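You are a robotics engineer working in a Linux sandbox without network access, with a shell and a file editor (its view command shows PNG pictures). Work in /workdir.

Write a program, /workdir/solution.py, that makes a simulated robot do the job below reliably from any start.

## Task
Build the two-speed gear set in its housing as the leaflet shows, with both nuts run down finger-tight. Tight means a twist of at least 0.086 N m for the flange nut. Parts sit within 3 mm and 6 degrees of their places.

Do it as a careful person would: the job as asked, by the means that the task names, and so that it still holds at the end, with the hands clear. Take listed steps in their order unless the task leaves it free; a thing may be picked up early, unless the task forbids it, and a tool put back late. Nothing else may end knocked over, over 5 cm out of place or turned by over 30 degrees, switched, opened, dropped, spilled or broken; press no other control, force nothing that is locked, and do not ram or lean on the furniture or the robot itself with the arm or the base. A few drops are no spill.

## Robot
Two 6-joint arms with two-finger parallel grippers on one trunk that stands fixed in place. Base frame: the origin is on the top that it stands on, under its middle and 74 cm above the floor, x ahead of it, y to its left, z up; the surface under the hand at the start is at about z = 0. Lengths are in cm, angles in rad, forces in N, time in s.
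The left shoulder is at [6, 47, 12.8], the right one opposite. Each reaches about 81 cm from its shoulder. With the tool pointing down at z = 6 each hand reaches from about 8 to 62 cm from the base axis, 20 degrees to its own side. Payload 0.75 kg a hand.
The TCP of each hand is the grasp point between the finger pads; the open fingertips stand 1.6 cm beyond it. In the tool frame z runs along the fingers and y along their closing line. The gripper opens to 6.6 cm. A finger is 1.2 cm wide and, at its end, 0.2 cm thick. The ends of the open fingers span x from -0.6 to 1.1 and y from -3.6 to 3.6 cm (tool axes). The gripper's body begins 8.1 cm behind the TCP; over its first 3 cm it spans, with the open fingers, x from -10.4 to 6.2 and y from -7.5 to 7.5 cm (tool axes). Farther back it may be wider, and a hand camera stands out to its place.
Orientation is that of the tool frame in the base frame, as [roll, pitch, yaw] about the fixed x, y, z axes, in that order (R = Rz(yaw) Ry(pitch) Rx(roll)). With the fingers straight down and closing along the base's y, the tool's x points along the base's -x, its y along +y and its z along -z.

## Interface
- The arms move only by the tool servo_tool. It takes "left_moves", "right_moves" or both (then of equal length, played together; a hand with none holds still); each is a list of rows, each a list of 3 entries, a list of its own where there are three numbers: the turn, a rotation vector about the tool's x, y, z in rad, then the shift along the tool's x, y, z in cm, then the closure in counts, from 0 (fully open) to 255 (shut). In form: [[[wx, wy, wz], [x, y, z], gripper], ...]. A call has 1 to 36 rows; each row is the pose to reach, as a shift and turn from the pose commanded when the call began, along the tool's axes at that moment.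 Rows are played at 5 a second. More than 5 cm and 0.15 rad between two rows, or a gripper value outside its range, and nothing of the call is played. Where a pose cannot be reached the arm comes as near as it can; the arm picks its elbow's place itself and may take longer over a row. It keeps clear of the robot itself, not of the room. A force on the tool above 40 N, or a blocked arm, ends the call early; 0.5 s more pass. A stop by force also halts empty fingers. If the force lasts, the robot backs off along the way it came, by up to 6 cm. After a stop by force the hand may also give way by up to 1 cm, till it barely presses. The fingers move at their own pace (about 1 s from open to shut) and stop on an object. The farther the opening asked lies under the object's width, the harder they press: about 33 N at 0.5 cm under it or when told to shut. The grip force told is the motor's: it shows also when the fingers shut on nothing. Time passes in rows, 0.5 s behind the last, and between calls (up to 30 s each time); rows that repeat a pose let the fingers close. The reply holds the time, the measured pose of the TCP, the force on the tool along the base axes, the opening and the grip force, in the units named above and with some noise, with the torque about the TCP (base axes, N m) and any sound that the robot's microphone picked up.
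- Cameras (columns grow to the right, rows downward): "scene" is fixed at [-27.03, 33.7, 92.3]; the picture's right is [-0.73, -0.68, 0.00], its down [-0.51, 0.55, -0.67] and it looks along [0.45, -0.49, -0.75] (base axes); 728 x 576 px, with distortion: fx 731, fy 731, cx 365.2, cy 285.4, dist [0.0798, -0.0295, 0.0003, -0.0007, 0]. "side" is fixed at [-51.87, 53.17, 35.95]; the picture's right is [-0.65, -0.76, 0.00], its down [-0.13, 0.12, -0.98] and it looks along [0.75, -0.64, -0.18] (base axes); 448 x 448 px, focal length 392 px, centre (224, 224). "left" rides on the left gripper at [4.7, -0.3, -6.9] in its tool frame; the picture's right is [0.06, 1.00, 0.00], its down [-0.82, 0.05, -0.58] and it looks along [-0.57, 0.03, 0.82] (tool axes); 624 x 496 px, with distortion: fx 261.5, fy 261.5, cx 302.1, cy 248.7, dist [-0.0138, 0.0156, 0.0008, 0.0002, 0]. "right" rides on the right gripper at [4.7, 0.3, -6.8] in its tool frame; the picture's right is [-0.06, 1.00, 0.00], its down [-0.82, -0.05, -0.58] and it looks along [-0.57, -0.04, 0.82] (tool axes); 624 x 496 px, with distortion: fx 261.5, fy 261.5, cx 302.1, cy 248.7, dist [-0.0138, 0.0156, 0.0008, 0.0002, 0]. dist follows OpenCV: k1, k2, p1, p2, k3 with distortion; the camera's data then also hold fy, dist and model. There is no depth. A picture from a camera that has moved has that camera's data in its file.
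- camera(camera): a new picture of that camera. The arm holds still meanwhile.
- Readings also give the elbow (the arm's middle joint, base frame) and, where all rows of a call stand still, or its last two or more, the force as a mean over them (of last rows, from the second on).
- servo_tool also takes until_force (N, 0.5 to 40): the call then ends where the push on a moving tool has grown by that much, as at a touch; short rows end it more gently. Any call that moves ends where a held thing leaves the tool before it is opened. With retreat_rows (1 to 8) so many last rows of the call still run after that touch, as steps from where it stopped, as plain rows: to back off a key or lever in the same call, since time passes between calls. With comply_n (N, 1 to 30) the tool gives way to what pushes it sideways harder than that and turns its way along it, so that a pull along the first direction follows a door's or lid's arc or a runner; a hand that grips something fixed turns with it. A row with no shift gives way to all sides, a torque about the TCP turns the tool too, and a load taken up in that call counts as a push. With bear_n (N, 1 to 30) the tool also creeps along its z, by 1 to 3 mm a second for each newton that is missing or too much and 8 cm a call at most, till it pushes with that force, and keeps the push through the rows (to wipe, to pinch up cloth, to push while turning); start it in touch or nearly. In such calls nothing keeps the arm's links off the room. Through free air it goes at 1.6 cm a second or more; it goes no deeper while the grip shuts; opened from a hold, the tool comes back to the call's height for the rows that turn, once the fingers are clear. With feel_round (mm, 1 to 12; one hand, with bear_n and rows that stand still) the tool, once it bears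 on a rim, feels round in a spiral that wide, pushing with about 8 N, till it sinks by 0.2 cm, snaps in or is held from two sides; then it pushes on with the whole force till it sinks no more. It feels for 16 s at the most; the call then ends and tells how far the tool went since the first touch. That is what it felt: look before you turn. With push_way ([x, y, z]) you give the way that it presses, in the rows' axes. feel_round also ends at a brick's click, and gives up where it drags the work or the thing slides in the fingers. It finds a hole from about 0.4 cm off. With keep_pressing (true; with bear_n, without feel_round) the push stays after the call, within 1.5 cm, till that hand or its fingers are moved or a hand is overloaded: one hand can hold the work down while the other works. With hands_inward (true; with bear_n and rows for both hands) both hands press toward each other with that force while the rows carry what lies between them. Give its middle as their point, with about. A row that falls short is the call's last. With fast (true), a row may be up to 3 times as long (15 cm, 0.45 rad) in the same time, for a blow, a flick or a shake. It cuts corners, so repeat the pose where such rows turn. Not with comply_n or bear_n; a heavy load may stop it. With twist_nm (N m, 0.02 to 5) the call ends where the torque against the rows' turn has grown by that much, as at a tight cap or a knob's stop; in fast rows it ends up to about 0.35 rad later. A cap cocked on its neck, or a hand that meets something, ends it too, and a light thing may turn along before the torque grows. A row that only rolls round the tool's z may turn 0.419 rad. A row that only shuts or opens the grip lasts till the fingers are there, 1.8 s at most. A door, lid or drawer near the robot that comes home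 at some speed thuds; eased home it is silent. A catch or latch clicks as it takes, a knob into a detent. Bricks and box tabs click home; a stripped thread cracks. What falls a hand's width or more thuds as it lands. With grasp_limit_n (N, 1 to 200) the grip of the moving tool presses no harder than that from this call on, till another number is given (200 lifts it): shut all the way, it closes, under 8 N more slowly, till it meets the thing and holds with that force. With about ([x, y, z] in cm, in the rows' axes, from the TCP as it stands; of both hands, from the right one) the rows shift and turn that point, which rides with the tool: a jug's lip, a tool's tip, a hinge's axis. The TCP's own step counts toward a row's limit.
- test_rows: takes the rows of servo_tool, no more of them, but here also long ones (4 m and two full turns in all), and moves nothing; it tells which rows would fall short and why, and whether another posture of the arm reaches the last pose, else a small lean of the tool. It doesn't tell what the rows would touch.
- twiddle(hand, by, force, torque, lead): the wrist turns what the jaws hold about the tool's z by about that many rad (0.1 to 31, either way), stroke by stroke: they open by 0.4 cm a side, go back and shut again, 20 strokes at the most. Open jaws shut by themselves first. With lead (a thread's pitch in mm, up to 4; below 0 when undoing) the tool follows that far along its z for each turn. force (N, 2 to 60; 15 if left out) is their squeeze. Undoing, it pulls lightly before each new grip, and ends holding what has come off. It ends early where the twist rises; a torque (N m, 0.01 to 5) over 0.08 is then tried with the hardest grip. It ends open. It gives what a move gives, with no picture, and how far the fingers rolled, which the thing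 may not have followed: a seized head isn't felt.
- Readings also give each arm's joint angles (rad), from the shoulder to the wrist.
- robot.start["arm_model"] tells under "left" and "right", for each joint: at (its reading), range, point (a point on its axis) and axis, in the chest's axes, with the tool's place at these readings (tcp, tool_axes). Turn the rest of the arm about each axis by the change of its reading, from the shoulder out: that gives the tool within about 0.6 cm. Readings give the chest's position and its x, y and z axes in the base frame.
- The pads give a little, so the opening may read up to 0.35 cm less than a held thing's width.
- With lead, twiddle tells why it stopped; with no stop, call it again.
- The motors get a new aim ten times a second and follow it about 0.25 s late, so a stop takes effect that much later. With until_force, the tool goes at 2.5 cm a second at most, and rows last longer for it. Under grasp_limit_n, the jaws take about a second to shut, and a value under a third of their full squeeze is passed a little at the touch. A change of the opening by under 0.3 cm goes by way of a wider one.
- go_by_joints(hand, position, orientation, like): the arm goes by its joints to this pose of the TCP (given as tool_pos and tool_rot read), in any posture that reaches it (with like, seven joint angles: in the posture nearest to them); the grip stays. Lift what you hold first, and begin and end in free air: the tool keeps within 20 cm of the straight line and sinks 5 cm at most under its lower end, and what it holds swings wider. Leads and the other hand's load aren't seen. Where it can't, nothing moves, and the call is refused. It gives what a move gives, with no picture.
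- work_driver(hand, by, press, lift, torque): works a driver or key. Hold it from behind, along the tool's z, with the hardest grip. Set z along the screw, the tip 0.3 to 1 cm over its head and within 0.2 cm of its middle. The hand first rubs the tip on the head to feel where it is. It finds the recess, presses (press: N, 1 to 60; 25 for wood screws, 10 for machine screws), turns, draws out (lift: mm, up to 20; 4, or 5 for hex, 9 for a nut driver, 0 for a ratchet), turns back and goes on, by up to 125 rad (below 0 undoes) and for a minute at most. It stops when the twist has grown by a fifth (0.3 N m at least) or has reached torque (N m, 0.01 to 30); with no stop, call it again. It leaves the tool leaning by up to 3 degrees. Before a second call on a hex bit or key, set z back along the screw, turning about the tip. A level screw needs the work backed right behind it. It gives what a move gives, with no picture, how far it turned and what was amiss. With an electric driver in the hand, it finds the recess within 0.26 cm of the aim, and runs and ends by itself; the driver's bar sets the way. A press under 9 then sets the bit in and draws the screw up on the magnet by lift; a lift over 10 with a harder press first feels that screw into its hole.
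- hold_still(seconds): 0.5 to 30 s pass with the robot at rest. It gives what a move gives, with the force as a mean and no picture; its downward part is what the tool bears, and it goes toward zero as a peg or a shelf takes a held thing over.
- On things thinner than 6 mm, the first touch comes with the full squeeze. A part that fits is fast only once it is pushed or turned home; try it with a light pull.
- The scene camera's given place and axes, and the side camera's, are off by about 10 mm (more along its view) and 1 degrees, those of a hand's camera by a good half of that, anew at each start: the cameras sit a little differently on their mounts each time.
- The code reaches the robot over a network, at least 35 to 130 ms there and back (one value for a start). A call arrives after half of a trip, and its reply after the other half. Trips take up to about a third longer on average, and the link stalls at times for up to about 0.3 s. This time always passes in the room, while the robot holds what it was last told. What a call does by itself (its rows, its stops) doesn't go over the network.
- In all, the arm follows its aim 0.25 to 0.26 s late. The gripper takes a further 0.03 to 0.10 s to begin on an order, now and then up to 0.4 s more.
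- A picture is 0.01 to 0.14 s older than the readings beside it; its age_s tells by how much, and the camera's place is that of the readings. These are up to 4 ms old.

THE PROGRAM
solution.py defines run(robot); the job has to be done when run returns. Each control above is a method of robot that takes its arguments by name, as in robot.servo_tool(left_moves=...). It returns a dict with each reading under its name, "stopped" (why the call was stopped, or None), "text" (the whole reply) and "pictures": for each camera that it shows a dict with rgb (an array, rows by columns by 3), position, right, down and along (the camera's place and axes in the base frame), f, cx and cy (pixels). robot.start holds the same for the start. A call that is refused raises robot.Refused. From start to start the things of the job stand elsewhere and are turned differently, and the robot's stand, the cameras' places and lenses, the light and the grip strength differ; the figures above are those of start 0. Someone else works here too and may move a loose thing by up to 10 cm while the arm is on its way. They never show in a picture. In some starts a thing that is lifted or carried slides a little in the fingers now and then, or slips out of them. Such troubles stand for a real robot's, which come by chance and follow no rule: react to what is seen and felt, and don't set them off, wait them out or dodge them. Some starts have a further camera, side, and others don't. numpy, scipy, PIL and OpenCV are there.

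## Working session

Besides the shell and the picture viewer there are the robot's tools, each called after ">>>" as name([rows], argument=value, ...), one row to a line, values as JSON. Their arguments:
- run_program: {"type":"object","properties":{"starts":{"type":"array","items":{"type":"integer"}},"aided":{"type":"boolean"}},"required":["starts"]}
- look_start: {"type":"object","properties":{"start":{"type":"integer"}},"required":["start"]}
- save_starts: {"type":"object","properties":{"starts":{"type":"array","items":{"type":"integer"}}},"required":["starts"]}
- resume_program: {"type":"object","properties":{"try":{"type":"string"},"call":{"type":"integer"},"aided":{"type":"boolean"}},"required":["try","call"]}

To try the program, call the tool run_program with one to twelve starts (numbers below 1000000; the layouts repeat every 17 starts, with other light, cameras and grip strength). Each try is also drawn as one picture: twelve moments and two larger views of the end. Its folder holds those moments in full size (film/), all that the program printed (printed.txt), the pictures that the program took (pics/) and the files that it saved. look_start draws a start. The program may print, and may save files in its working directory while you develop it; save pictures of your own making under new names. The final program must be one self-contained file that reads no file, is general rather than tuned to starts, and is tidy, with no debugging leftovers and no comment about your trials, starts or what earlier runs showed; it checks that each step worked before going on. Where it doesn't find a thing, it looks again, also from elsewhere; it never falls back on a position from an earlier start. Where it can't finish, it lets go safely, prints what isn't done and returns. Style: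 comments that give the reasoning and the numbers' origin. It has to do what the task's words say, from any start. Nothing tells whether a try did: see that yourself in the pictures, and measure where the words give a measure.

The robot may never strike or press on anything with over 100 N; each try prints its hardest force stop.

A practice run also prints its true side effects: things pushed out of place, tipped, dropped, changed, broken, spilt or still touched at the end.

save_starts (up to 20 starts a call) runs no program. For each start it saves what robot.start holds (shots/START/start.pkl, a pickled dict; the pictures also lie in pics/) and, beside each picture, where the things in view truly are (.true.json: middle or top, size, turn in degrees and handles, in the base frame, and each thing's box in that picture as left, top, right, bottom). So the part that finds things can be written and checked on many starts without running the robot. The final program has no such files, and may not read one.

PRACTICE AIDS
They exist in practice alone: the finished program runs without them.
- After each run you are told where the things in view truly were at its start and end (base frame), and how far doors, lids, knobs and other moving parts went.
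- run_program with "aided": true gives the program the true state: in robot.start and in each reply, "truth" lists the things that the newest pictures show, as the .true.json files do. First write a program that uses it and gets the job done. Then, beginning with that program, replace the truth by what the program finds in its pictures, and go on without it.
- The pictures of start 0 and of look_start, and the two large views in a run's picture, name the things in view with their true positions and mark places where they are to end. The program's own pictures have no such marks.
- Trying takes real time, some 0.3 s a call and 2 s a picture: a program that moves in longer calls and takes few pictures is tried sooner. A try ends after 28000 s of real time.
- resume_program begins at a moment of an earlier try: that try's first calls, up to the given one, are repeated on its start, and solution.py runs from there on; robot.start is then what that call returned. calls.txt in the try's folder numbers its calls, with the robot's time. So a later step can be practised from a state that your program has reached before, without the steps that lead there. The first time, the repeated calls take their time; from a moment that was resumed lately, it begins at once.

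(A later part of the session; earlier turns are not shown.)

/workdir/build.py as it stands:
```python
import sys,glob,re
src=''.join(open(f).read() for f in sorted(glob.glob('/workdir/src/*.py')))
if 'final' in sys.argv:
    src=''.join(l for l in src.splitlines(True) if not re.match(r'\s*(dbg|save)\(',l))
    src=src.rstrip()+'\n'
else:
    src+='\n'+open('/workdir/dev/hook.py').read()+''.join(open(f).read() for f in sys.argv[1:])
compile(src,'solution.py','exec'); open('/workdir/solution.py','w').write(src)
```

```bash
cd /workdir && W=190 ./lg 035_start69 | awk -F'[][ ]' '$2>=183' | grep -v "fly\| bring\|sight\|held" | head -70; W=190 ./lg 035_start73 | grep TROUBLE
```

```text
[183 533s] examine [(0.88, 117, ([-0.11, 0.09, -0.03, -0. , 0. , 0.06]))]
[185 536s] examine [(0.68, 117, ([ 0.01, 0. , 0.08, -0.21, -0.19, 0.76]))]
[185 536s] grasp off [-0.3 3.0 1.1 8.4 203.1 -335.1]
[186 538s] grasp off [-26.9 3.4 7.6 4.9 -30.6 7.1]
[187 540s] grasp off [-28.0 2.5 7.7 5.0 -39.3 4.3]
[188 541s] grasp off [-28.1 2.6 7.7 4.8 -40.0 6.2]
[191 544s] gripped 0.0 [5.4 -17.7 22.0 17.7 27.8 19.3]
[191 544s] TROUBLE the flange nut is not in the fingers ['flange nut [26.0, 24.1] z[0.0, 1.0] tilt0 yaw-8.0']
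[195 552s] strays [(0.57, ([14.25, 16.26, 1.02]), 2.42), (0.57, ([14.26, 16.24, 1.04]), 3.14)] ['flange nut [26.0, 24.1] z[0.0, 1.0] tilt0 yaw-8.0']
[197 572s] checked 0.56 0.507 [14.2 16.3 1.0] [0.0 0.0 -1.0] ERR [-117.9 -77.9 -0.3] tilt0 yaw27
[197 572s] RELAY 129.379 4.609 79.71 right [14.0 -20.0] 1.78 2.5
[200 601s] examine [(0.76, 123, ([-0.02, -0.14, 0.01, -0. , 0. , 0.25]))]
[200 601s] RELAY 129.392 5.309 79.71 right [14.0 -20.0] 1.78 2.5
[203 624s] examine [(0.81, 118, ([ 0.11, 0.06, -0.03, -0. , -0. , -0.23]))]
[203 624s] RELAY 129.386 4.513 79.71 right [14.0 -20.0] 1.78 2.5
[206 646s] examine [(0.81, 116, ([-0.07, -0.07, 0.02, 0. , -0. , -0.09]))]
[208 649s] examine [(0.6, 108, ([-0.02, 0.01, 0.02, 0. , 0. , 0.65]))]
[208 649s] grasp off [3.6 -1.5 -0.0 240.1 -3.0 -324.5]
[209 651s] grasp off [1.0 -1.4 -1.6 8.1 1.2 -3.2]
[210 652s] grasp off [2.4 -1.8 -0.4 3.7 1.0 5.8]
[211 653s] grasp off [2.4 -1.9 -0.3 3.7 2.0 5.8]
[214 656s] gripped 1.98 [-2.4 -0.8 -1.6 -0.6 -7.0 2.4]
[220 669s] RELAY 112.911 4.411 62.819 right [14.0 -20.0] 0.25 1.05
[222 686s] examine [(0.74, 149, ([ 0.38, -0.15, 0.34, -0.02, -0.05, -0.01]))]
[224 689s] examine [(0.9, 71, ([ 0.02, -0. , -0.01, 0.01, 0.01, 0.01]))]
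[224 689s] grasp off [0.9 -1.6 -1.5 4.4 6.0 -15.3]
[225 690s] grasp off [-0.5 -0.7 -1.0 5.1 -2.8 -3.2]
[226 691s] gripped 1.98 [-0.0 0.8 0.4 -0.1 -0.5 -3.0]
[231 701s] RELAY 104.939 0.662 0.914 right [14.0 0.0] 0.0 0.0
[233 708s] examine [(0.84, 123, ([-0.06, -0.13, -0.29, 0. , 0.31, 2.06]))]
[235 711s] examine [(0.95, 117, ([-0.03, -0.01, 0.05, 0. , 0. , 0. ]))]
[235 711s] grasp off [-0.3 0.1 -0.1 0.6 -8.3 1.2]
[236 712s] gripped 1.6 [-1.7 1.1 0.1 7.6 12.5 -1.6]
[241 722s] STEP flange nut left 0.767 pitch 0.0 place -60.38
[244 727s] examine [(0.88, 104, ([-0.05, -0.05, -0.04, 0. , -0. , -2.09]))]
[246 730s] examine [(0.94, 117, ([ 0.05, 0.06, -0.07, -0. , 0. , -0.02]))]
[246 730s] grasp off [-1.5 -0.7 -0.2 -5.4 1.2 23.6]
[247 731s] gripped 1.6 [-0.2 1.6 0.4 -1.6 -2.2 -26.6]
[252 738s] GOTIT flange nut ERR [-0.8 0.6 1.3] tilt1 yaw-0
[258 748s] examine [(0.91, 66, ([ 0.01, -0.03, -0. , 0. , 0.01, 0. ]))]
[260 750s] examine [(0.93, 67, ([ 0. , -0. , 0. , 0.01, -0.01, 0. ]))]
[260 750s] grasp off [-0.3 0.6 1.1 1.6 6.5 -2.0]
[261 751s] gripped 0.64 [0.3 -0.0 -0.8 5.5 0.7 0.2]
[267 759s] STEP shift rail left 0.401 pitch 0.0 place -45.38
[269 760s] examine [(0.33, 67, ([-0.03, 0.12, 0. , 0. , -0.01, -0. ]))]
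[269 760s] GONE
[271 763s] strays [(0.71, ([44.87, 18.03, 0.38]), 1.57), (0.67, ([45.29, 24.88, 0.39]), 1.57)] ['shift rail [45.1, 21.4] z[0.0, 0.8] tilt90 yaw178.0']
[273 781s] checked 0.72 0.551 [44.9 17.9 0.4] [0.1 1.0 0.0] ERR [-0.6 -0.8 0.1] tilt90 yaw0
[273 781s] STEP shift rail left 6.069 pitch 0.92 place -30.38
[276 812s] examine [(0.77, 82, ([ 0.08, 0.02, 0.01, 0.01, -0. , -0. ]))]
[278 814s] examine [(0.65, 81, ([ 0.07, -0.04, 0.02, -0.01, 0. , 0. ]))]
[278 814s] grasp off [-0.6 0.5 3.0 1.7 4.1 -6.3]
[279 816s] grasp off [-0.8 -0.3 2.8 3.7 2.8 -5.7]
[280 816s] grasp off [-0.9 -0.3 2.7 1.6 1.7 1.8]
[281 817s] grasp off [-0.8 -0.2 2.7 1.2 -0.0 0.4]
[284 820s] gripped 0.6 [2.6 -0.1 -1.4 -3.0 -0.1 -6.2]
[289 829s] GOTIT shift rail ERR [-2.5 0.5 1.0] tilt179 yaw0
[144 363s] TROUBLE no hand can bring the flange nut to its place ['flange nut [23.3, -10.8] z[-0.3, 2.2] tilt101 yaw-101.0']
[144 363s] TROUBLE no hand can bring the flange nut to its place ['flange nut [23.3, -10.8] z[-0.3, 2.2] tilt101 yaw-101.0']
[144 363s] TROUBLE no hand can bring the flange nut to its place ['flange nut [23.3, -10.8] z[-0.3, 2.2] tilt101 yaw-101.0']
[144 363s] TROUBLE no hand can bring the flange nut to its place ['flange nut [23.3, -10.8] z[-0.3, 2.2] tilt101 yaw-101.0']
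[144 363s] TROUBLE no hand can bring the flange nut to its place ['flange nut [23.3, -10.8] z[-0.3, 2.2] tilt101 yaw-101.0']
```

```bash
cd /workdir && python build.py
```

```text
(no output)
```

>>> run_program(starts=[102,103,104,105,106,107,108,109,110,111,112,113], aided=true)

```text
start 102: the program ran to its end; ended at 900 s after 527 calls; force stops 0; side effects: none; picture: runs/036_start102/film.png
truly, at the start (base frame, cm): ball bearing middle [33.7, 12.5, 0.5], turned 6.0 degrees; ball bearing middle [39.9, -5.4, 0.5], turned 167.0 degrees; ball bearing middle [46.2, -4.6, 0.5], turned -174.0 degrees; ball bearing middle [14.3, -2.3, 0.5], turned 70.0 degrees; input shaft middle [41.0, 17.5, 5.0], turned -25.0 degrees; output shaft middle [41.0, 12.5, 5.0], turned -12.0 degrees; small drive gear middle [46.6, 27.0, 0.7], turned -127.0 degrees; large driven gear middle [16.5, -15.4, 0.7], turned -79.0 degrees; large drive gear middle [19.9, -40.3, 0.7], turned 95.0 degrees; small driven gear middle [46.3, 7.4, 0.7], turned -62.0 degrees; spacer sleeve middle [33.0, -42.8, 1.0], turned 106.0 degrees; grooved shift collar middle [46.2, -16.4, 1.0], turned -137.0 degrees; shift fork middle [6.8, -18.4, 1.2], turned -87.0 degrees; shift rail middle [41.0, 7.5, 3.8], turned 92.0 degrees; bearing plate middle [42.7, -39.6, 0.5], turned -90.0 degrees; flange nut middle [21.3, -27.6, 0.5], turned 98.0 degrees
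truly, at the end (base frame, cm): ball bearing middle [31.0, -12.0, 9.5], turned 6.0 degrees; ball bearing middle [31.0, -12.0, 2.4], turned -136.0 degrees; ball bearing middle [31.0, -7.9, 9.5], turned 176.0 degrees; ball bearing middle [31.0, -7.9, 2.4], turned -19.0 degrees; input shaft middle [31.0, -7.9, 6.1], turned -30.0 degrees; output shaft middle [31.0, -12.0, 6.1], turned -26.0 degrees; small drive gear middle [31.0, -7.9, 4.2], turned 93.0 degrees; large driven gear middle [31.1, -12.0, 4.2], turned -60.0 degrees; large drive gear middle [31.0, -7.9, 7.6], turned -149.0 degrees; small driven gear middle [31.0, -12.0, 7.6], turned 44.0 degrees; spacer sleeve middle [31.0, -7.9, 5.9], turned 166.0 degrees; grooved shift collar middle [31.0, -12.0, 5.9], turned -122.0 degrees; shift fork middle [29.2, -13.8, 6.7], turned -135.0 degrees; shift rail middle [27.6, -15.4, 6.8], turned 78.0 degrees; bearing plate middle [29.9, -9.9, 9.0], turned -90.0 degrees; flange nut middle [31.0, -2.2, 10.0], turned -72.0 degrees
calls 527 sim 900.4 real 1175 cpu 117

start 103: the program ran to its end; ended at 800 s after 481 calls; force stops 0; side effects: none; picture: runs/036_start103/film.png
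truly, at the start (base frame, cm): ball bearing middle [26.2, 33.5, 0.5], turned -130.0 degrees; ball bearing middle [35.1, 45.0, 0.5], turned 134.0 degrees; ball bearing middle [41.6, 28.2, 0.5], turned -51.0 degrees; ball bearing middle [6.3, 31.0, 0.5], turned 90.0 degrees; input shaft middle [36.0, 32.5, 5.0], turned -25.0 degrees; output shaft middle [36.0, 27.5, 5.0], turned -12.0 degrees; small drive gear middle [17.1, 27.2, 0.7], turned -16.0 degrees; large driven gear middle [15.7, -10.1, 0.7], turned -92.0 degrees; large drive gear middle [20.5, -29.0, 0.7], turned 56.0 degrees; small driven gear middle [35.7, 12.4, 0.7], turned -69.0 degrees; spacer sleeve middle [30.3, -23.6, 1.0], turned 48.0 degrees; grooved shift collar middle [36.9, -27.2, 1.0], turned -109.0 degrees; shift fork middle [44.0, -35.0, 1.2], turned 81.0 degrees; shift rail middle [36.0, 22.5, 3.8], turned 92.0 degrees; bearing plate middle [36.3, -6.8, 0.5], turned -103.0 degrees; flange nut middle [42.6, 15.9, 0.5], turned -120.0 degrees
truly, at the end (base frame, cm): ball bearing middle [26.0, 2.9, 2.4], turned 169.0 degrees; ball bearing middle [26.0, 7.1, 2.4], turned -152.0 degrees; ball bearing middle [26.0, 7.1, 9.5], turned -142.0 degrees; ball bearing middle [26.0, 2.9, 9.5], turned 119.0 degrees; input shaft middle [26.0, 7.1, 6.1], turned -29.0 degrees; output shaft middle [26.0, 2.9, 6.1], turned -73.0 degrees; small drive gear middle [26.1, 7.1, 4.2], turned -29.0 degrees; large driven gear middle [26.0, 2.9, 4.2], turned -81.0 degrees; large drive gear middle [26.1, 7.1, 7.6], turned 91.0 degrees; small driven gear middle [26.0, 3.0, 7.6], turned -136.0 degrees; spacer sleeve middle [26.0, 7.1, 5.9], turned 137.0 degrees; grooved shift collar middle [26.0, 3.0, 5.9], turned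 -16.0 degrees; shift fork middle [24.2, 1.2, 6.7], turned -135.0 degrees; shift rail middle [22.6, -0.5, 6.8], turned 93.0 degrees; bearing plate middle [24.9, 5.0, 9.0], turned -90.0 degrees; flange nut middle [26.0, -2.8, 10.0], turned 96.0 degrees
calls 481 sim 799.7 real 1045 cpu 71

start 104: the program ran to its end; ended at 1067 s after 655 calls; force stops 0; side effects: none; picture: runs/036_start104/film.png
truly, at the start (base frame, cm): ball bearing middle [26.3, 11.6, 0.5], turned -144.0 degrees; ball bearing middle [10.0, 9.4, 0.5], turned -179.0 degrees; ball bearing middle [18.8, 17.1, 0.5], turned -72.0 degrees; ball bearing middle [8.6, 18.0, 0.5], turned 25.0 degrees; input shaft middle [36.0, 17.5, 5.0], turned -25.0 degrees; output shaft middle [36.0, 12.5, 5.0], turned -12.0 degrees; small drive gear middle [41.8, 0.1, 0.7], turned -90.0 degrees; large driven gear middle [29.6, -37.8, 0.7], turned -175.0 degrees; large drive gear middle [13.0, -16.2, 0.7], turned 32.0 degrees; small driven gear middle [25.6, 25.8, 0.7], turned 34.0 degrees; spacer sleeve middle [37.7, -13.2, 1.0], turned 169.0 degrees; grooved shift collar middle [7.5, -30.9, 1.0], turned 95.0 degrees; shift fork middle [28.2, -45.1, 1.2], turned -4.0 degrees; shift rail middle [36.0, 7.5, 3.8], turned 92.0 degrees; bearing plate middle [40.3, -31.4, 0.5], turned -88.0 degrees; flange nut middle [15.3, 3.0, 0.5], turned -70.0 degrees
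truly, at the end (base frame, cm): ball bearing middle [26.0, -12.1, 2.4], turned -171.0 degrees; ball bearing middle [26.0, -12.0, 9.5], turned -116.0 degrees; ball bearing middle [26.0, -7.9, 2.4], turned 48.0 degrees; ball bearing middle [26.0, -7.9, 9.5], turned 26.0 degrees; input shaft middle [26.0, -7.9, 6.1], turned -16.0 degrees; output shaft middle [26.0, -12.1, 6.1], turned -67.0 degrees; small drive gear middle [26.0, -7.9, 4.2], turned -76.0 degrees; large driven gear middle [26.0, -12.1, 4.2], turned -50.0 degrees; large drive gear middle [26.0, -7.9, 7.6], turned -16.0 degrees; small driven gear middle [26.0, -12.1, 7.6], turned 143.0 degrees; spacer sleeve middle [26.0, -7.9, 5.9], turned -176.0 degrees; grooved shift collar middle [26.0, -12.0, 5.9], turned 125.0 degrees; shift fork middle [24.2, -13.8, 6.7], turned -135.0 degrees; shift rail middle [22.6, -15.5, 6.8], turned 77.0 degrees; bearing plate middle [24.8, -10.0, 9.0], turned -90.0 degrees; flange nut middle [26.0, -2.2, 10.0], turned 106.0 degrees
calls 655 sim 1067.0 real 1404 cpu 95

start 105: the program ran to its end; ended at 782 s after 481 calls; force stops 0; side effects: none; picture: runs/036_start105/film.png
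truly, at the start (base frame, cm): ball bearing middle [30.1, 36.6, 0.5], turned -79.0 degrees; ball bearing middle [28.6, 25.6, 0.5], turned 47.0 degrees; ball bearing middle [40.5, 41.9, 0.5], turned 123.0 degrees; ball bearing middle [5.0, 27.2, 0.5], turned 72.0 degrees; input shaft middle [36.0, 32.5, 5.0], turned -25.0 degrees; output shaft middle [36.0, 27.5, 5.0], turned -12.0 degrees; small drive gear middle [43.8, 17.0, 0.7], turned 161.0 degrees; large driven gear middle [11.7, -7.4, 0.7], turned -37.0 degrees; large drive gear middle [25.9, -18.1, 0.7], turned -180.0 degrees; small driven gear middle [14.9, 16.9, 0.7], turned -127.0 degrees; spacer sleeve middle [38.1, -15.0, 1.0], turned 44.0 degrees; grooved shift collar middle [33.0, -13.9, 1.0], turned -1.0 degrees; shift fork middle [17.6, -26.4, 1.2], turned -4.0 degrees; shift rail middle [36.0, 22.5, 3.8], turned 92.0 degrees; bearing plate middle [49.3, -27.0, 0.5], turned 5.0 degrees; flange nut middle [15.0, 11.0, 0.5], turned -53.0 degrees
truly, at the end (base frame, cm): ball bearing middle [26.1, 7.0, 9.5], turned -109.0 degrees; ball bearing middle [26.0, 2.9, 9.5], turned -28.0 degrees; ball bearing middle [26.0, 2.9, 2.4], turned -12.0 degrees; ball bearing middle [26.0, 7.1, 2.4], turned -122.0 degrees; input shaft middle [26.0, 7.1, 6.1], turned -30.0 degrees; output shaft middle [26.0, 2.9, 6.1], turned -71.0 degrees; small drive gear middle [26.0, 7.1, 4.2], turned 150.0 degrees; large driven gear middle [26.1, 2.9, 4.2], turned -60.0 degrees; large drive gear middle [26.1, 7.1, 7.6], turned -150.0 degrees; small driven gear middle [26.0, 2.9, 7.6], turned -45.0 degrees; spacer sleeve middle [26.1, 7.1, 5.9], turned 150.0 degrees; grooved shift collar middle [26.0, 2.9, 5.9], turned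 3.0 degrees; shift fork middle [24.2, 1.1, 6.7], turned -135.0 degrees; shift rail middle [22.6, -0.5, 6.8], turned 93.0 degrees; bearing plate middle [24.9, 5.0, 9.0], turned -90.0 degrees; flange nut middle [26.0, 12.8, 10.0], turned 164.0 degrees
calls 481 sim 782.2 real 1061 cpu 75

start 106: the program ran to its end; ended at 873 s after 400 calls; force stops 7, the hardest at 47 N; side effects: gs fork is still touched; picture: runs/036_start106/film.png
truly, at the start (base frame, cm): ball bearing middle [15.5, 31.8, 0.5], turned 53.0 degrees; ball bearing middle [25.3, 24.0, 0.5], turned 163.0 degrees; ball bearing middle [25.6, 35.7, 0.5], turned -33.0 degrees; ball bearing middle [46.0, 14.6, 0.5], turned 14.0 degrees; input shaft middle [41.0, 32.5, 5.0], turned -25.0 degrees; output shaft middle [41.0, 27.5, 5.0], turned -12.0 degrees; small drive gear middle [42.2, -5.9, 0.7], turned 115.0 degrees; large driven gear middle [20.6, -16.4, 0.7], turned 7.0 degrees; large drive gear middle [42.9, -35.1, 0.7], turned 30.0 degrees; small driven gear middle [13.2, 23.9, 0.7], turned -49.0 degrees; spacer sleeve middle [33.8, -34.8, 1.0], turned -54.0 degrees; grooved shift collar middle [23.6, -8.9, 1.0], turned -156.0 degrees; shift fork middle [49.8, -3.4, 1.2], turned -69.0 degrees; shift rail middle [41.0, 22.5, 3.8], turned 92.0 degrees; bearing plate middle [41.1, -19.8, 0.5], turned 72.0 degrees; flange nut middle [40.9, 15.3, 0.5], turned 118.0 degrees
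truly, at the end (base frame, cm): ball bearing middle [15.5, 31.8, 0.5], turned 53.0 degrees; ball bearing middle [31.7, 2.1, 3.2], turned 129.0 degrees; ball bearing middle [31.0, 7.1, 2.4], turned 102.0 degrees; ball bearing middle [46.0, 14.6, 0.5], turned 14.0 degrees; input shaft middle [31.0, 7.1, 6.1], turned 3.0 degrees; output shaft middle [30.4, 4.3, 6.0], turned -114.0 degrees; small drive gear middle [31.0, 7.2, 4.2], turned 125.0 degrees; large driven gear middle [31.0, 3.2, 4.6], turned 3.0 degrees; large drive gear middle [42.9, -35.1, 0.7], turned 30.0 degrees; small driven gear middle [13.2, 23.9, 0.7], turned -49.0 degrees; spacer sleeve middle [31.0, 7.2, 5.9], turned 10.0 degrees; grooved shift collar middle [30.5, 4.2, 5.9], turned -178.0 degrees; shift fork middle [17.2, -13.6, 10.0], turned -52.0 degrees; shift rail middle [1.3, -43.1, 0.4], turned -112.0 degrees; bearing plate middle [41.1, -19.8, 0.5], turned 72.0 degrees; flange nut middle [40.9, 15.3, 0.5], turned 118.0 degrees
Stopped: the right arm was stopped on its way. Not fitted: shift fork, shift rail, large drive gear, small driven gear, bearing plate, ball bearing, ball bearing, flange nut, flange nut.
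While standing back: the right arm was stopped on its way
While standing back: the right arm was stopped on its way
While standing back: the right arm was stopped on its way
calls 400 sim 873.0 real 1306 cpu 216

start 107: the program ran to its end; ended at 813 s after 499 calls; force stops 0; side effects: none; picture: runs/036_start107/film.png
truly, at the start (base frame, cm): ball bearing middle [17.1, 8.7, 0.5], turned -171.0 degrees; ball bearing middle [13.1, 26.2, 0.5], turned 141.0 degrees; ball bearing middle [14.1, 16.4, 0.5], turned 95.0 degrees; ball bearing middle [42.3, 7.4, 0.5], turned -108.0 degrees; input shaft middle [41.0, 27.5, 5.0], turned -25.0 degrees; output shaft middle [41.0, 22.5, 5.0], turned -12.0 degrees; small drive gear middle [35.0, 33.7, 0.7], turned 50.0 degrees; large driven gear middle [12.8, -6.6, 0.7], turned 169.0 degrees; large drive gear middle [31.2, -18.7, 0.7], turned -22.0 degrees; small driven gear middle [44.4, -2.9, 0.7], turned -111.0 degrees; spacer sleeve middle [39.0, -0.8, 1.0], turned -157.0 degrees; grooved shift collar middle [29.4, -29.0, 1.0], turned 88.0 degrees; shift fork middle [20.5, -35.1, 1.2], turned 36.0 degrees; shift rail middle [41.0, 17.5, 3.8], turned 92.0 degrees; bearing plate middle [54.6, -24.9, 0.5], turned 121.0 degrees; flange nut middle [44.8, -10.1, 0.5], turned -4.0 degrees
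truly, at the end (base frame, cm): ball bearing middle [31.0, 2.1, 2.4], turned -172.0 degrees; ball bearing middle [31.0, -2.0, 2.4], turned 111.0 degrees; ball bearing middle [31.0, -2.0, 9.5], turned 93.0 degrees; ball bearing middle [31.0, 2.1, 9.5], turned -170.0 degrees; input shaft middle [31.0, 2.1, 6.1], turned -15.0 degrees; output shaft middle [31.0, -2.0, 6.1], turned -57.0 degrees; small drive gear middle [31.0, 2.1, 4.2], turned -15.0 degrees; large driven gear middle [31.1, -2.0, 4.2], turned 130.0 degrees; large drive gear middle [31.0, 2.1, 7.6], turned 46.0 degrees; small driven gear middle [31.0, -2.0, 7.6], turned -97.0 degrees; spacer sleeve middle [31.0, 2.1, 5.9], turned -67.0 degrees; grooved shift collar middle [31.0, -2.0, 5.9], turned 134.0 degrees; shift fork middle [29.2, -3.8, 6.7], turned -133.0 degrees; shift rail middle [27.6, -5.5, 6.8], turned 105.0 degrees; bearing plate middle [29.9, 0.0, 9.0], turned -90.0 degrees; flange nut middle [31.0, -7.8, 10.0], turned 93.0 degrees
calls 499 sim 812.8 real 1087 cpu 76

start 108: the program ran to its end; ended at 805 s after 494 calls; force stops 0; side effects: none; picture: runs/036_start108/film.png
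truly, at the start (base frame, cm): ball bearing middle [31.1, 15.7, 0.5], turned 142.0 degrees; ball bearing middle [22.0, -2.1, 0.5], turned 37.0 degrees; ball bearing middle [12.2, 18.7, 0.5], turned 13.0 degrees; ball bearing middle [46.6, 21.4, 0.5], turned 136.0 degrees; input shaft middle [41.0, 17.5, 5.0], turned -25.0 degrees; output shaft middle [41.0, 12.5, 5.0], turned -12.0 degrees; small drive gear middle [18.0, 26.1, 0.7], turned 154.0 degrees; large driven gear middle [28.2, -28.4, 0.7], turned 163.0 degrees; large drive gear middle [21.1, -16.0, 0.7], turned 119.0 degrees; small driven gear middle [26.9, 7.3, 0.7], turned -54.0 degrees; spacer sleeve middle [42.5, -12.5, 1.0], turned -127.0 degrees; grooved shift collar middle [48.7, -17.3, 1.0], turned -81.0 degrees; shift fork middle [12.3, -26.6, 1.2], turned -59.0 degrees; shift rail middle [41.0, 7.5, 3.8], turned 92.0 degrees; bearing plate middle [30.3, -44.3, 0.5], turned -98.0 degrees; flange nut middle [13.0, 10.3, 0.5], turned -125.0 degrees
truly, at the end (base frame, cm): ball bearing middle [31.0, -12.1, 2.4], turned 97.0 degrees; ball bearing middle [31.0, -7.9, 2.4], turned -53.0 degrees; ball bearing middle [31.0, -7.9, 9.5], turned -18.0 degrees; ball bearing middle [31.0, -12.1, 9.5], turned 171.0 degrees; input shaft middle [31.0, -7.9, 6.1], turned -30.0 degrees; output shaft middle [31.0, -12.0, 6.1], turned -41.0 degrees; small drive gear middle [31.0, -7.9, 4.2], turned -93.0 degrees; large driven gear middle [31.0, -12.0, 4.2], turned -159.0 degrees; large drive gear middle [31.0, -7.9, 7.6], turned -151.0 degrees; small driven gear middle [31.0, -12.0, 7.6], turned -43.0 degrees; spacer sleeve middle [31.0, -7.9, 5.9], turned -37.0 degrees; grooved shift collar middle [31.0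, -12.0, 5.9], turned -70.0 degrees; shift fork middle [29.2, -13.8, 6.7], turned -134.0 degrees; shift rail middle [27.6, -15.5, 6.8], turned 48.0 degrees; bearing plate middle [29.9, -10.0, 9.0], turned -90.0 degrees; flange nut middle [31.0, -17.8, 10.0], turned -28.0 degrees
calls 494 sim 804.8 real 1092 cpu 78

start 109: the program ran to its end; ended at 1021 s after 649 calls; force stops 0; side effects: none; picture: runs/036_start109/film.png
truly, at the start (base frame, cm): ball bearing middle [26.0, 15.0, 0.5], turned -74.0 degrees; ball bearing middle [44.8, 18.5, 0.5], turned -147.0 degrees; ball bearing middle [31.3, 27.7, 0.5], turned -101.0 degrees; ball bearing middle [38.6, 31.7, 0.5], turned -153.0 degrees; input shaft middle [36.0, 22.5, 5.0], turned -25.0 degrees; output shaft middle [36.0, 17.5, 5.0], turned -12.0 degrees; small drive gear middle [10.8, 4.3, 0.7], turned -115.0 degrees; large driven gear middle [27.2, -32.3, 0.7], turned 53.0 degrees; large drive gear middle [43.1, -16.0, 0.7], turned 17.0 degrees; small driven gear middle [39.1, -6.7, 0.7], turned 132.0 degrees; spacer sleeve middle [36.4, -17.5, 1.0], turned 159.0 degrees; grooved shift collar middle [11.1, -22.5, 1.0], turned -130.0 degrees; shift fork middle [9.3, -8.7, 1.2], turned 105.0 degrees; shift rail middle [36.0, 12.5, 3.8], turned 92.0 degrees; bearing plate middle [38.8, -33.4, 0.5], turned 101.0 degrees; flange nut middle [29.6, 21.0, 0.5], turned 71.0 degrees
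truly, at the end (base frame, cm): ball bearing middle [26.0, -2.9, 2.4], turned 48.0 degrees; ball bearing middle [26.0, -2.9, 9.5], turned 139.0 degrees; ball bearing middle [26.0, -7.0, 9.5], turned -95.0 degrees; ball bearing middle [26.0, -7.1, 2.4], turned 160.0 degrees; input shaft middle [26.0, -2.9, 6.1], turned -30.0 degrees; output shaft middle [26.0, -7.1, 6.1], turned -57.0 degrees; small drive gear middle [26.0, -2.9, 4.2], turned -90.0 degrees; large driven gear middle [26.0, -7.1, 4.2], turned 120.0 degrees; large drive gear middle [26.0, -2.9, 7.6], turned 29.0 degrees; small driven gear middle [26.0, -7.1, 7.6], turned -166.0 degrees; spacer sleeve middle [26.0, -2.9, 5.9], turned -140.0 degrees; grooved shift collar middle [26.0, -7.0, 5.9], turned -128.0 degrees; shift fork middle [24.2, -8.8, 6.7], turned -135.0 degrees; shift rail middle [22.6, -10.4, 6.8], turned 107.0 degrees; bearing plate middle [24.8, -4.9, 9.0], turned -90.0 degrees; flange nut middle [26.0, 2.8, 10.0], turned 158.0 degrees
calls 649 sim 1020.8 real 1546 cpu 83

start 110: the program ran to its end; ended at 938 s after 570 calls; force stops 0; side effects: none; picture: runs/036_start110/film.png
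truly, at the start (base frame, cm): ball bearing middle [26.3, 18.0, 0.5], turned 4.0 degrees; ball bearing middle [25.4, 6.5, 0.5], turned -168.0 degrees; ball bearing middle [50.5, 23.8, 0.5], turned -180.0 degrees; ball bearing middle [44.9, -4.7, 0.5], turned -1.0 degrees; input shaft middle [41.0, 17.5, 5.0], turned -25.0 degrees; output shaft middle [41.0, 12.5, 5.0], turned -12.0 degrees; small drive gear middle [19.9, 21.1, 0.7], turned -76.0 degrees; large driven gear middle [44.7, -18.8, 0.7], turned -98.0 degrees; large drive gear middle [24.9, -37.1, 0.7], turned 158.0 degrees; small driven gear middle [25.9, 25.2, 0.7], turned -80.0 degrees; spacer sleeve middle [18.1, -28.5, 1.0], turned 142.0 degrees; grooved shift collar middle [36.9, -49.7, 1.0], turned -78.0 degrees; shift fork middle [19.7, -47.3, 1.2], turned 83.0 degrees; shift rail middle [41.0, 7.5, 3.8], turned 92.0 degrees; bearing plate middle [40.2, -35.4, 0.5], turned -100.0 degrees; flange nut middle [52.1, 1.4, 0.5], turned -73.0 degrees
truly, at the end (base frame, cm): ball bearing middle [31.0, -12.1, 9.5], turned 35.0 degrees; ball bearing middle [31.0, -7.9, 2.4], turned -169.0 degrees; ball bearing middle [31.0, -8.0, 9.5], turned 164.0 degrees; ball bearing middle [31.0, -12.1, 2.4], turned -39.0 degrees; input shaft middle [31.0, -7.9, 6.1], turned -29.0 degrees; output shaft middle [31.0, -12.1, 6.1], turned -15.0 degrees; small drive gear middle [31.0, -8.0, 4.2], turned 91.0 degrees; large driven gear middle [31.0, -12.1, 4.2], turned -60.0 degrees; large drive gear middle [31.0, -7.9, 7.6], turned -149.0 degrees; small driven gear middle [31.0, -12.1, 7.6], turned 14.0 degrees; spacer sleeve middle [31.0, -7.9, 5.9], turned 142.0 degrees; grooved shift collar middle [31.0, -12.1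, 5.9], turned -48.0 degrees; shift fork middle [29.2, -13.8, 6.7], turned -134.0 degrees; shift rail middle [27.6, -15.5, 6.8], turned 60.0 degrees; bearing plate middle [29.9, -10.0, 9.0], turned -90.0 degrees; flange nut middle [31.0, -17.8, 10.0], turned 39.0 degrees
calls 570 sim 937.7 real 1234 cpu 99

start 111: the program ran to its end; ended at 1015 s after 550 calls; force stops 0; side effects: none; picture: runs/036_start111/film.png
truly, at the start (base frame, cm): ball bearing middle [20.7, 27.7, 0.5], turned 86.0 degrees; ball bearing middle [48.5, 13.4, 0.5], turned -149.0 degrees; ball bearing middle [25.0, 18.6, 0.5], turned -126.0 degrees; ball bearing middle [14.6, 4.0, 0.5], turned -90.0 degrees; input shaft middle [41.0, 27.5, 5.0], turned -25.0 degrees; output shaft middle [41.0, 22.5, 5.0], turned -12.0 degrees; small drive gear middle [13.3, 18.9, 0.7], turned -159.0 degrees; large driven gear middle [33.3, -17.9, 0.7], turned -84.0 degrees; large drive gear middle [39.4, -27.1, 0.7], turned -165.0 degrees; small driven gear middle [46.7, 3.9, 0.7], turned -13.0 degrees; spacer sleeve middle [19.9, -2.0, 1.0], turned 150.0 degrees; grooved shift collar middle [40.7, -36.2, 1.0], turned -83.0 degrees; shift fork middle [11.8, -26.0, 1.2], turned 5.0 degrees; shift rail middle [41.0, 17.5, 3.8], turned 92.0 degrees; bearing plate middle [47.5, -11.9, 0.5], turned 90.0 degrees; flange nut middle [35.2, 32.7, 0.5], turned 43.0 degrees
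truly, at the end (base frame, cm): ball bearing middle [31.0, -2.1, 2.4], turned 27.0 degrees; ball bearing middle [31.0, 2.0, 9.5], turned -149.0 degrees; ball bearing middle [31.1, -2.1, 9.5], turned -142.0 degrees; ball bearing middle [31.0, 2.1, 2.4], turned -49.0 degrees; input shaft middle [31.0, 2.1, 6.1], turned -30.0 degrees; output shaft middle [31.0, -2.1, 6.1], turned -72.0 degrees; small drive gear middle [31.0, 2.1, 4.2], turned -89.0 degrees; large driven gear middle [31.1, -2.0, 4.2], turned -60.0 degrees; large drive gear middle [31.0, 2.1, 7.6], turned -91.0 degrees; small driven gear middle [31.0, -2.1, 7.6], turned -74.0 degrees; spacer sleeve middle [31.0, 2.1, 5.9], turned 106.0 degrees; grooved shift collar middle [31.0, -2.1, 5.9], turned -19.0 degrees; shift fork middle [29.2, -3.9, 6.7], turned -135.0 degrees; shift rail middle [27.6, -5.5, 6.8], turned 103.0 degrees; bearing plate middle [29.9, 0.0, 9.0], turned -90.0 degrees; flange nut middle [31.0, 7.8, 10.0], turned 168.0 degrees
calls 550 sim 1014.6 real 1331 cpu 170

start 112: the program ran to its end; ended at 905 s after 527 calls; force stops 0; side effects: none; picture: runs/036_start112/film.png
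truly, at the start (base frame, cm): ball bearing middle [45.9, 34.3, 0.5], turned 166.0 degrees; ball bearing middle [46.2, 18.4, 0.5], turned -14.0 degrees; ball bearing middle [14.5, 23.0, 0.5], turned 92.0 degrees; ball bearing middle [13.6, 12.8, 0.5], turned -59.0 degrees; input shaft middle [41.0, 27.5, 5.0], turned -25.0 degrees; output shaft middle [41.0, 22.5, 5.0], turned -12.0 degrees; small drive gear middle [46.2, 9.5, 0.7], turned 36.0 degrees; large driven gear middle [33.4, -34.6, 0.7], turned -42.0 degrees; large drive gear middle [29.3, -19.5, 0.7], turned -86.0 degrees; small driven gear middle [28.6, 30.0, 0.7], turned 121.0 degrees; spacer sleeve middle [19.4, -33.8, 1.0], turned 2.0 degrees; grooved shift collar middle [14.4, -17.4, 1.0], turned 83.0 degrees; shift fork middle [52.6, -23.3, 1.2], turned 86.0 degrees; shift rail middle [41.0, 17.5, 3.8], turned 92.0 degrees; bearing plate middle [42.2, -19.0, 0.5], turned 74.0 degrees; flange nut middle [41.5, 0.1, 0.5], turned 112.0 degrees
truly, at the end (base frame, cm): ball bearing middle [31.1, 2.1, 9.5], turned 62.0 degrees; ball bearing middle [31.0, -2.1, 9.5], turned -90.0 degrees; ball bearing middle [31.0, 2.1, 2.4], turned 93.0 degrees; input shaft middle [31.0, 2.1, 6.1], turned -31.0 degrees; output shaft middle [31.0, -2.1, 6.1], turned -73.0 degrees; small drive gear middle [31.1, 2.1, 4.2], turned 29.0 degrees; large driven gear middle [31.0, -2.1, 4.2], turned 1.0 degrees; large drive gear middle [31.0, 2.1, 7.6], turned -31.0 degrees; small driven gear middle [31.0, -2.1, 7.6], turned 46.0 degrees; spacer sleeve middle [31.0, 2.1, 5.9], turned 2.0 degrees; grooved shift collar middle [31.0, -2.1, 5.9], turned 83.0 degrees; shift fork middle [29.2, -3.9, 6.7], turned -134.0 degrees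; shift rail middle [27.6, -5.5, 6.8], turned 98.0 degrees; bearing plate middle [29.9, 0.0, 9.0], turned -90.0 degrees; flange nut middle [31.0, 7.8, 10.0], turned -134.0 degrees; flange nut middle [31.0, -7.8, 10.0], turned -78.0 degrees
calls 527 sim 904.6 real 1171 cpu 96

start 113: the program ran to its end; ended at 834 s after 491 calls; force stops 0; side effects: none; picture: runs/036_start113/film.png
truly, at the start (base frame, cm): ball bearing middle [29.5, 23.8, 0.5], turned -164.0 degrees; ball bearing middle [19.6, 22.0, 0.5], turned -163.0 degrees; ball bearing middle [12.7, 6.1, 0.5], turned -67.0 degrees; ball bearing middle [41.9, 0.0, 0.5], turned -100.0 degrees; input shaft middle [41.0, 27.5, 5.0], turned -25.0 degrees; output shaft middle [41.0, 22.5, 5.0], turned -12.0 degrees; small drive gear middle [49.0, 19.4, 0.7], turned -120.0 degrees; large driven gear middle [22.4, -20.2, 0.7], turned -177.0 degrees; large drive gear middle [32.8, -23.9, 0.7], turned -52.0 degrees; small driven gear middle [50.6, 4.8, 0.7], turned 58.0 degrees; spacer sleeve middle [20.7, 12.1, 1.0], turned -59.0 degrees; grooved shift collar middle [43.1, -7.6, 1.0], turned -113.0 degrees; shift fork middle [23.5, -33.7, 1.2], turned -23.0 degrees; shift rail middle [41.0, 17.5, 3.8], turned 92.0 degrees; bearing plate middle [43.2, -26.4, 0.5], turned -92.0 degrees; flange nut middle [19.9, 7.0, 0.5], turned -170.0 degrees
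truly, at the end (base frame, cm): ball bearing middle [31.0, -2.1, 2.4], turned 149.0 degrees; ball bearing middle [31.0, 2.1, 9.5], turned 157.0 degrees; ball bearing middle [31.0, 2.1, 2.4], turned -7.0 degrees; ball bearing middle [31.0, -2.1, 9.5], turned -143.0 degrees; input shaft middle [31.0, 2.1, 6.1], turned -16.0 degrees; output shaft middle [31.0, -2.0, 6.1], turned -74.0 degrees; small drive gear middle [31.0, 2.1, 4.2], turned -137.0 degrees; large driven gear middle [31.0, -2.0, 4.2], turned -130.0 degrees; large drive gear middle [31.0, 2.1, 7.6], turned -16.0 degrees; small driven gear middle [31.0, -2.0, 7.6], turned 23.0 degrees; spacer sleeve middle [31.0, 2.1, 5.9], turned -103.0 degrees; grooved shift collar middle [31.0, -2.0, 5.9], turned -67.0 degrees; shift fork middle [29.2, -3.8, 6.7], turned -133.0 degrees; shift rail middle [27.6, -5.5, 6.8], turned 104.0 degrees; bearing plate middle [29.9, 0.0, 9.0], turned -90.0 degrees; flange nut middle [31.0, -7.8, 10.0], turned -22.0 degrees
calls 491 sim 833.7 real 1101 cpu 78
```

```bash
cd /workdir; ./sm 036 | grep -v "^#\([0-9]\|1[0-6]\)@[^!<]*$" | cut -c1-700
```

```text
== 036_start102

#0@43,106s ball_bearing/R c0.3 p0.00 h90 e.94 e.88. <51 SLIP> !!51 the right arm was stopped on its way; y0.93 C0.91 ball_bearing/R c1.4 p0.15 h60 e.95 e.90.. H.95 H.97 b2.12 H.98(-0,-0,0|-0,66,0) H.98(-1,-0,-0|-0,70,0) S.96(-0.1,0.1,-0.1|-5,-6)
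#10@257,434s large_drive_gear/R c0.9 p0.15 h111 e.86 e.85. <264 SLIP> !!264 the right arm was stopped on its way; large_drive_gear/R c0.6 p0.00 h71 e.86 e.80. H.72 H.70 H.72(0,-0,-0|-1,1,348) H.77 S.76(0.3,-0.5,-0.5|-3,-5)
#11@285,476s <285 RELAY 4.882 0.708 0.792 left [18.  0.] 0.0 0.0> e.78 e.80. b0.03 small_driven_gear/R c0.8 p0.00 h74 e.84 e.82. H.81 H.84 H.78 S.79(-0.4,-0.2,1.5|-19,-16)
#13@333,558s ball_bearing/R c1.0 p0.15 h60 e.91 e.93. <340 SLIP> !!340 the right arm was stopped on its way; y0.93 C0.92 ball_bearing/R c1.6 p0.15 h60 e.95 e.93. H.99 H.99 b9.11 H.93 S.90(-0.4,0.3,0.0|-5,-5)
#17@525,896s
== 036_start103

#17@479,795s
== 036_start104

#1@89,171s ball_bearing/L c1.7 p0.30 h-60 e.90 e.93.... H.96(2,2,0|-5,-12,0) H.96 b2.31 W2.34 H.96 b2.36 W2.37 H.96 b2.32 H.96 S.92(1.1,0.4,2.4|-20,-138) !!121 the ball bearing is not on its seat; ball_bearing/R c1.0 p0.00 h60 e.96 e.91.... H.92 H.96 H.94(-0,1,0|101,0,2) H.94(-0,1,0|111,0,2) S.99(-0.0,0.1,-0.1|-1,3)
#3@164,283s output_shaft/L c1.9 p0.30 h-75 e.79 e.78. <171 SLIP> !!171 the left arm was stopped on its way; output_shaft/L c1.9 p0.30 h-75 e.76 e.82. H.88(3,3,-1|8,-23,0) b3.58 H.84 b2.83 W2.15 H.84 S.86(-0.1,0.3,1.6|1,-1)
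#5@215,360s large_driven_gear/R c0.4 p0.00 h70 e.76 e.89. <222 SLIP> !!222 the right arm was stopped on its way; large_driven_gear/R c0.5 p0.00 h70 e.76 e.87. H.85 H.89 H.89 S.86(0.6,0.8,0.4|-3,7)
#13@391,626s ball_bearing/L c1.2 p0.15 h-75 e.87 e.92.... H.91(2,-2,-0|-16,3,0) H.91 b9.40 W9.44 H.95 b9.67 W9.68 H.94 b9.74 W9.75 H.95 b9.73 W9.71 H.95 S.91(0.3,0.2,1.5|76,-70) !!430 the ball bearing is not on its seat; ball_bearing/R c0.6 p0.00 h60 e.88 e.93. H.96(-1,-0,-1|-29,44,0) H.96(-1,-0,-2|-28,43,0) H.97 b9.25 H.96(0,0,-0|47,-17,2) H.96(0,1,-0|50,-19,2) S.90(-0.1,0.1,0.1|-5,-6)
#14@451,723s ball_bearing/L c2.1 p0.30 h-75 e.87 e.97.... H.95(1,-2,0|-16,-2,-0) H.97 b9.38 W9.42 H.95 b9.43 W9.42 H.93 b9.39 H.94 S.89(2.4,0.4,3.2|-10,-12) !!485 the ball bearing is not on its seat; ball_bearing/R c0.6 p0.00 h75 e.87 e.85. H.99 H.94 H.90 S.91(0.2,-0.1,-0.1|-7,-6)
#17@653,1063s
== 036_start105

#17@479,778s
== 036_start106

#9@236,390s shift_rail/L c0.3 p0.00 h-45 e.77 e.73.. H.73 H.63(-3,3,0|44,42,-0) H.69(11,-1,3|-207,-291,1) b6.72 b4.58 b3.74 b2.45 s0.68 H.47(-4,6,2|63,60,-5) H.51(-17,7,-21|68,112,-7) S.27(-0.3,-0.8,-2.1|-16,-38) S.30(0.6,1.0,2.2|5,30) S.32(1.4,-0.3,-1.8|48,29) S.17(-0.6,-0.8,0.4|7,-27) S.20(-0.4,-0.5,-0.8|7,-18) !!265 the shift rail is not to be seen on its seat; S.26(0.2,-0.2,1.1|-1,-2) S.20(-2.0,0.2,4.3|-10,-18) S.30(-4.7,0.3,4.0|14,-53) S.38(-2.8,-0.4,-9.2|11,-60) S.23(-1.0,-0.2,4.8|14,-5) !!275 the shift fork is not to be seen on its seat;
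#8@275,462s y0.49 C0.70 <279 RELAY 105.804 5.202 0.439 left [18.  8.] 0.0 0.92> e.80 e.74. b0.08 shift_fork/L c0.7 p0.00 h-29 e.74 e.89. H.88 b6.61 s0.72 H.63 H.67(0,0,1|-14,-1,-334) b6.57 s0.74 H.60(0,-0,0|-37,-13,-34) H.64(1,-4,5|-64,3,-115) b6.38 H.85(-1,-1,3|24,24,26) H.84(-1,-1,3|30,19,22) b6.65 s0.73 H.74(-0,-1,2|-10,44,-1) H.71(0,-1,2|-6,38,-8) b7.25 H.82 b6.95 H.83(-0,1,-0|19,-7,38) b6.92 s0.74 H.80 b6.89 s0.69 H.67(-0,-1,-0|-17,37,-14) H.70(-0,-1,-0|-16,37,-15) b6.73 H.83(-0,1,-0|2,-26,42) b6.91 s0.72 H.79 b7.10 H.86 b6.84 !!326 the shift fork does not go into the groove; b-0.04 shift_fork/L c0.5 p0.00 h-59 e.83 e.89.. H.87(-0,-1,1|-58,31,-9) H.87(-0,-1,1|-59,31,-10) b6.38 s0.67 H.4
== 036_start107

#17@497,809s
== 036_start108

#17@492,801s
== 036_start109

#0@41,90s ball_bearing/L c0.6 p0.00 h76 e.88 e.85.... H.89(-1,-3,-0|-1,-8,-0) s0.64 H.90 b2.35 W2.27 H.91 b2.32 W2.33 H.87 b2.33 H.89 S.93(0.1,2.3,2.1|136,201) !!73 the ball bearing is not on its seat; ball_bearing/R c0.8 p0.15 h121 e.92 e.91. H.95 H.95 H.94 S.92(0.0,0.3,-0.1|-1,4)
#6@213,346s spacer_sleeve/R c0.8 p0.00 h76 e- <215 GONE > spacer_sleeve/R c0.8 p0.00 h76 e.72 e.90. H.79 H.75 b4.89 H.89 S.90(-0.7,-0.3,1.4|22,1)
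#17@647,1016s
== 036_start110

#11@320,516s <320 RELAY 4.699 0.306 0.853 left [14.  0.] 0.0 0.0> e.85 e.76. b0.08 small_driven_gear/R c0.9 p0.00 h74 e.79 e.75. H.73 H.72 H.73 S.85(0.1,0.2,1.0|-18,-3)
#16@484,785s <484 RELAY 104.554 2.378 0.899 left [42. -4.] 0.0 0.45> e.97 e.95. b-0.05 flange_nut/R c0.9 p0.00 h60 e.80 e.75.. H.70 H.72 H.73(-1,-0,1|-17,34,-12) H.71(-1,-0,1|-20,38,-18) b10.48 z10.30. z10.23.. z10.09. z9.94.. z9.81. z9.69. z9.54.. t1.5/0.16 S.81(-0.0,-0.1,-0.4|10,4) S.85(-0.2,0.3,-0.5|0,3)
#17@568,934s
== 036_start111

#4@124,223s small_drive_gear/L c0.4 p0.00 h-90 e.78 small_drive_gear/L c0.4 p0.00 h-90 e.72 e.62. <133 SLIP> !!133 the left arm was stopped on its way; small_drive_gear/L c0.4 p0.00 h-90 e.66 e.72. <143 SLIP> !!143 the left arm was stopped on its way; small_drive_gear/L c0.5 p0.00 h-90 e.78 e.88. H.72 H.71 H.72 b3.50 H.64 H.64 S.74(0.2,-0.8,0.1|-4,10)
#12@318,520s bearing_plate/R c0.5 p0.00 h91 e.90 e.70. <327 SLIP> !!327 the right arm was stopped on its way; y0.11 y0.00 y0.41 C0.68 bearing_plate/L c0.4 p0.00 h-89 e.83 e.61. H.68 H.68 H.70 H.70 b8.62 H.65 H.65 S.71(-0.4,-0.3,1.1|12,11)
#17@548,1010s
== 036_start112

#15@363,589s <363 RELAY 103.66 1.062 0.725 left [22. 20.] 0.0 0.15> e.94 e.94. b-0.08 flange_nut/L c0.7 p0.00 h-60 e.84 e.96. H.84 H.90 b10.45 z10.34. z10.19.. z10.08. z9.93... z9.84. z9.69.. z9.54. t1.5/0.21 S.90(-0.1,0.3,-0.5|7,-12)
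#16@443,734s flange_nut/R c0.7 p0.00 h60 e.84 flange_nut/R c0.7 p0.00 h60 e- <448 GONE > y0.76 C0.46 flange_nut/R c0.8 p0.00 h60 e.80 e.82. H.96 H.98 b10.50 s0.73 z10.37.... z10.24. s0.74 z10.11. z9.99. z9.85.. z9.71. z9.58. t1.5/0.24 S.88(0.1,0.1,0.3|-9,12)
#17@525,900s
== 036_start113

#1@55,115s ball_bearing/L c0.4 p0.00 h-104 e- <58 GONE > ball_bearing/L c0.4 p0.00 h-104 e.80 e.87. H.92 H.94 b2.07 H.96 S.93(0.3,0.3,-0.2|6,3)
#6@162,277s spacer_sleeve/L c0.9 p0.00 h-104 e- <165 GONE > spacer_sleeve/L c0.9 p0.00 h-104 e.68 e.66. H.71 H.69(0,0,2|-4,-10,0) H.71 H.71 b8.22 W7.76 H.82 b4.90 H.85 S.75(-0.5,0.7,-0.2|-6,-5)
#17@489,830s
```

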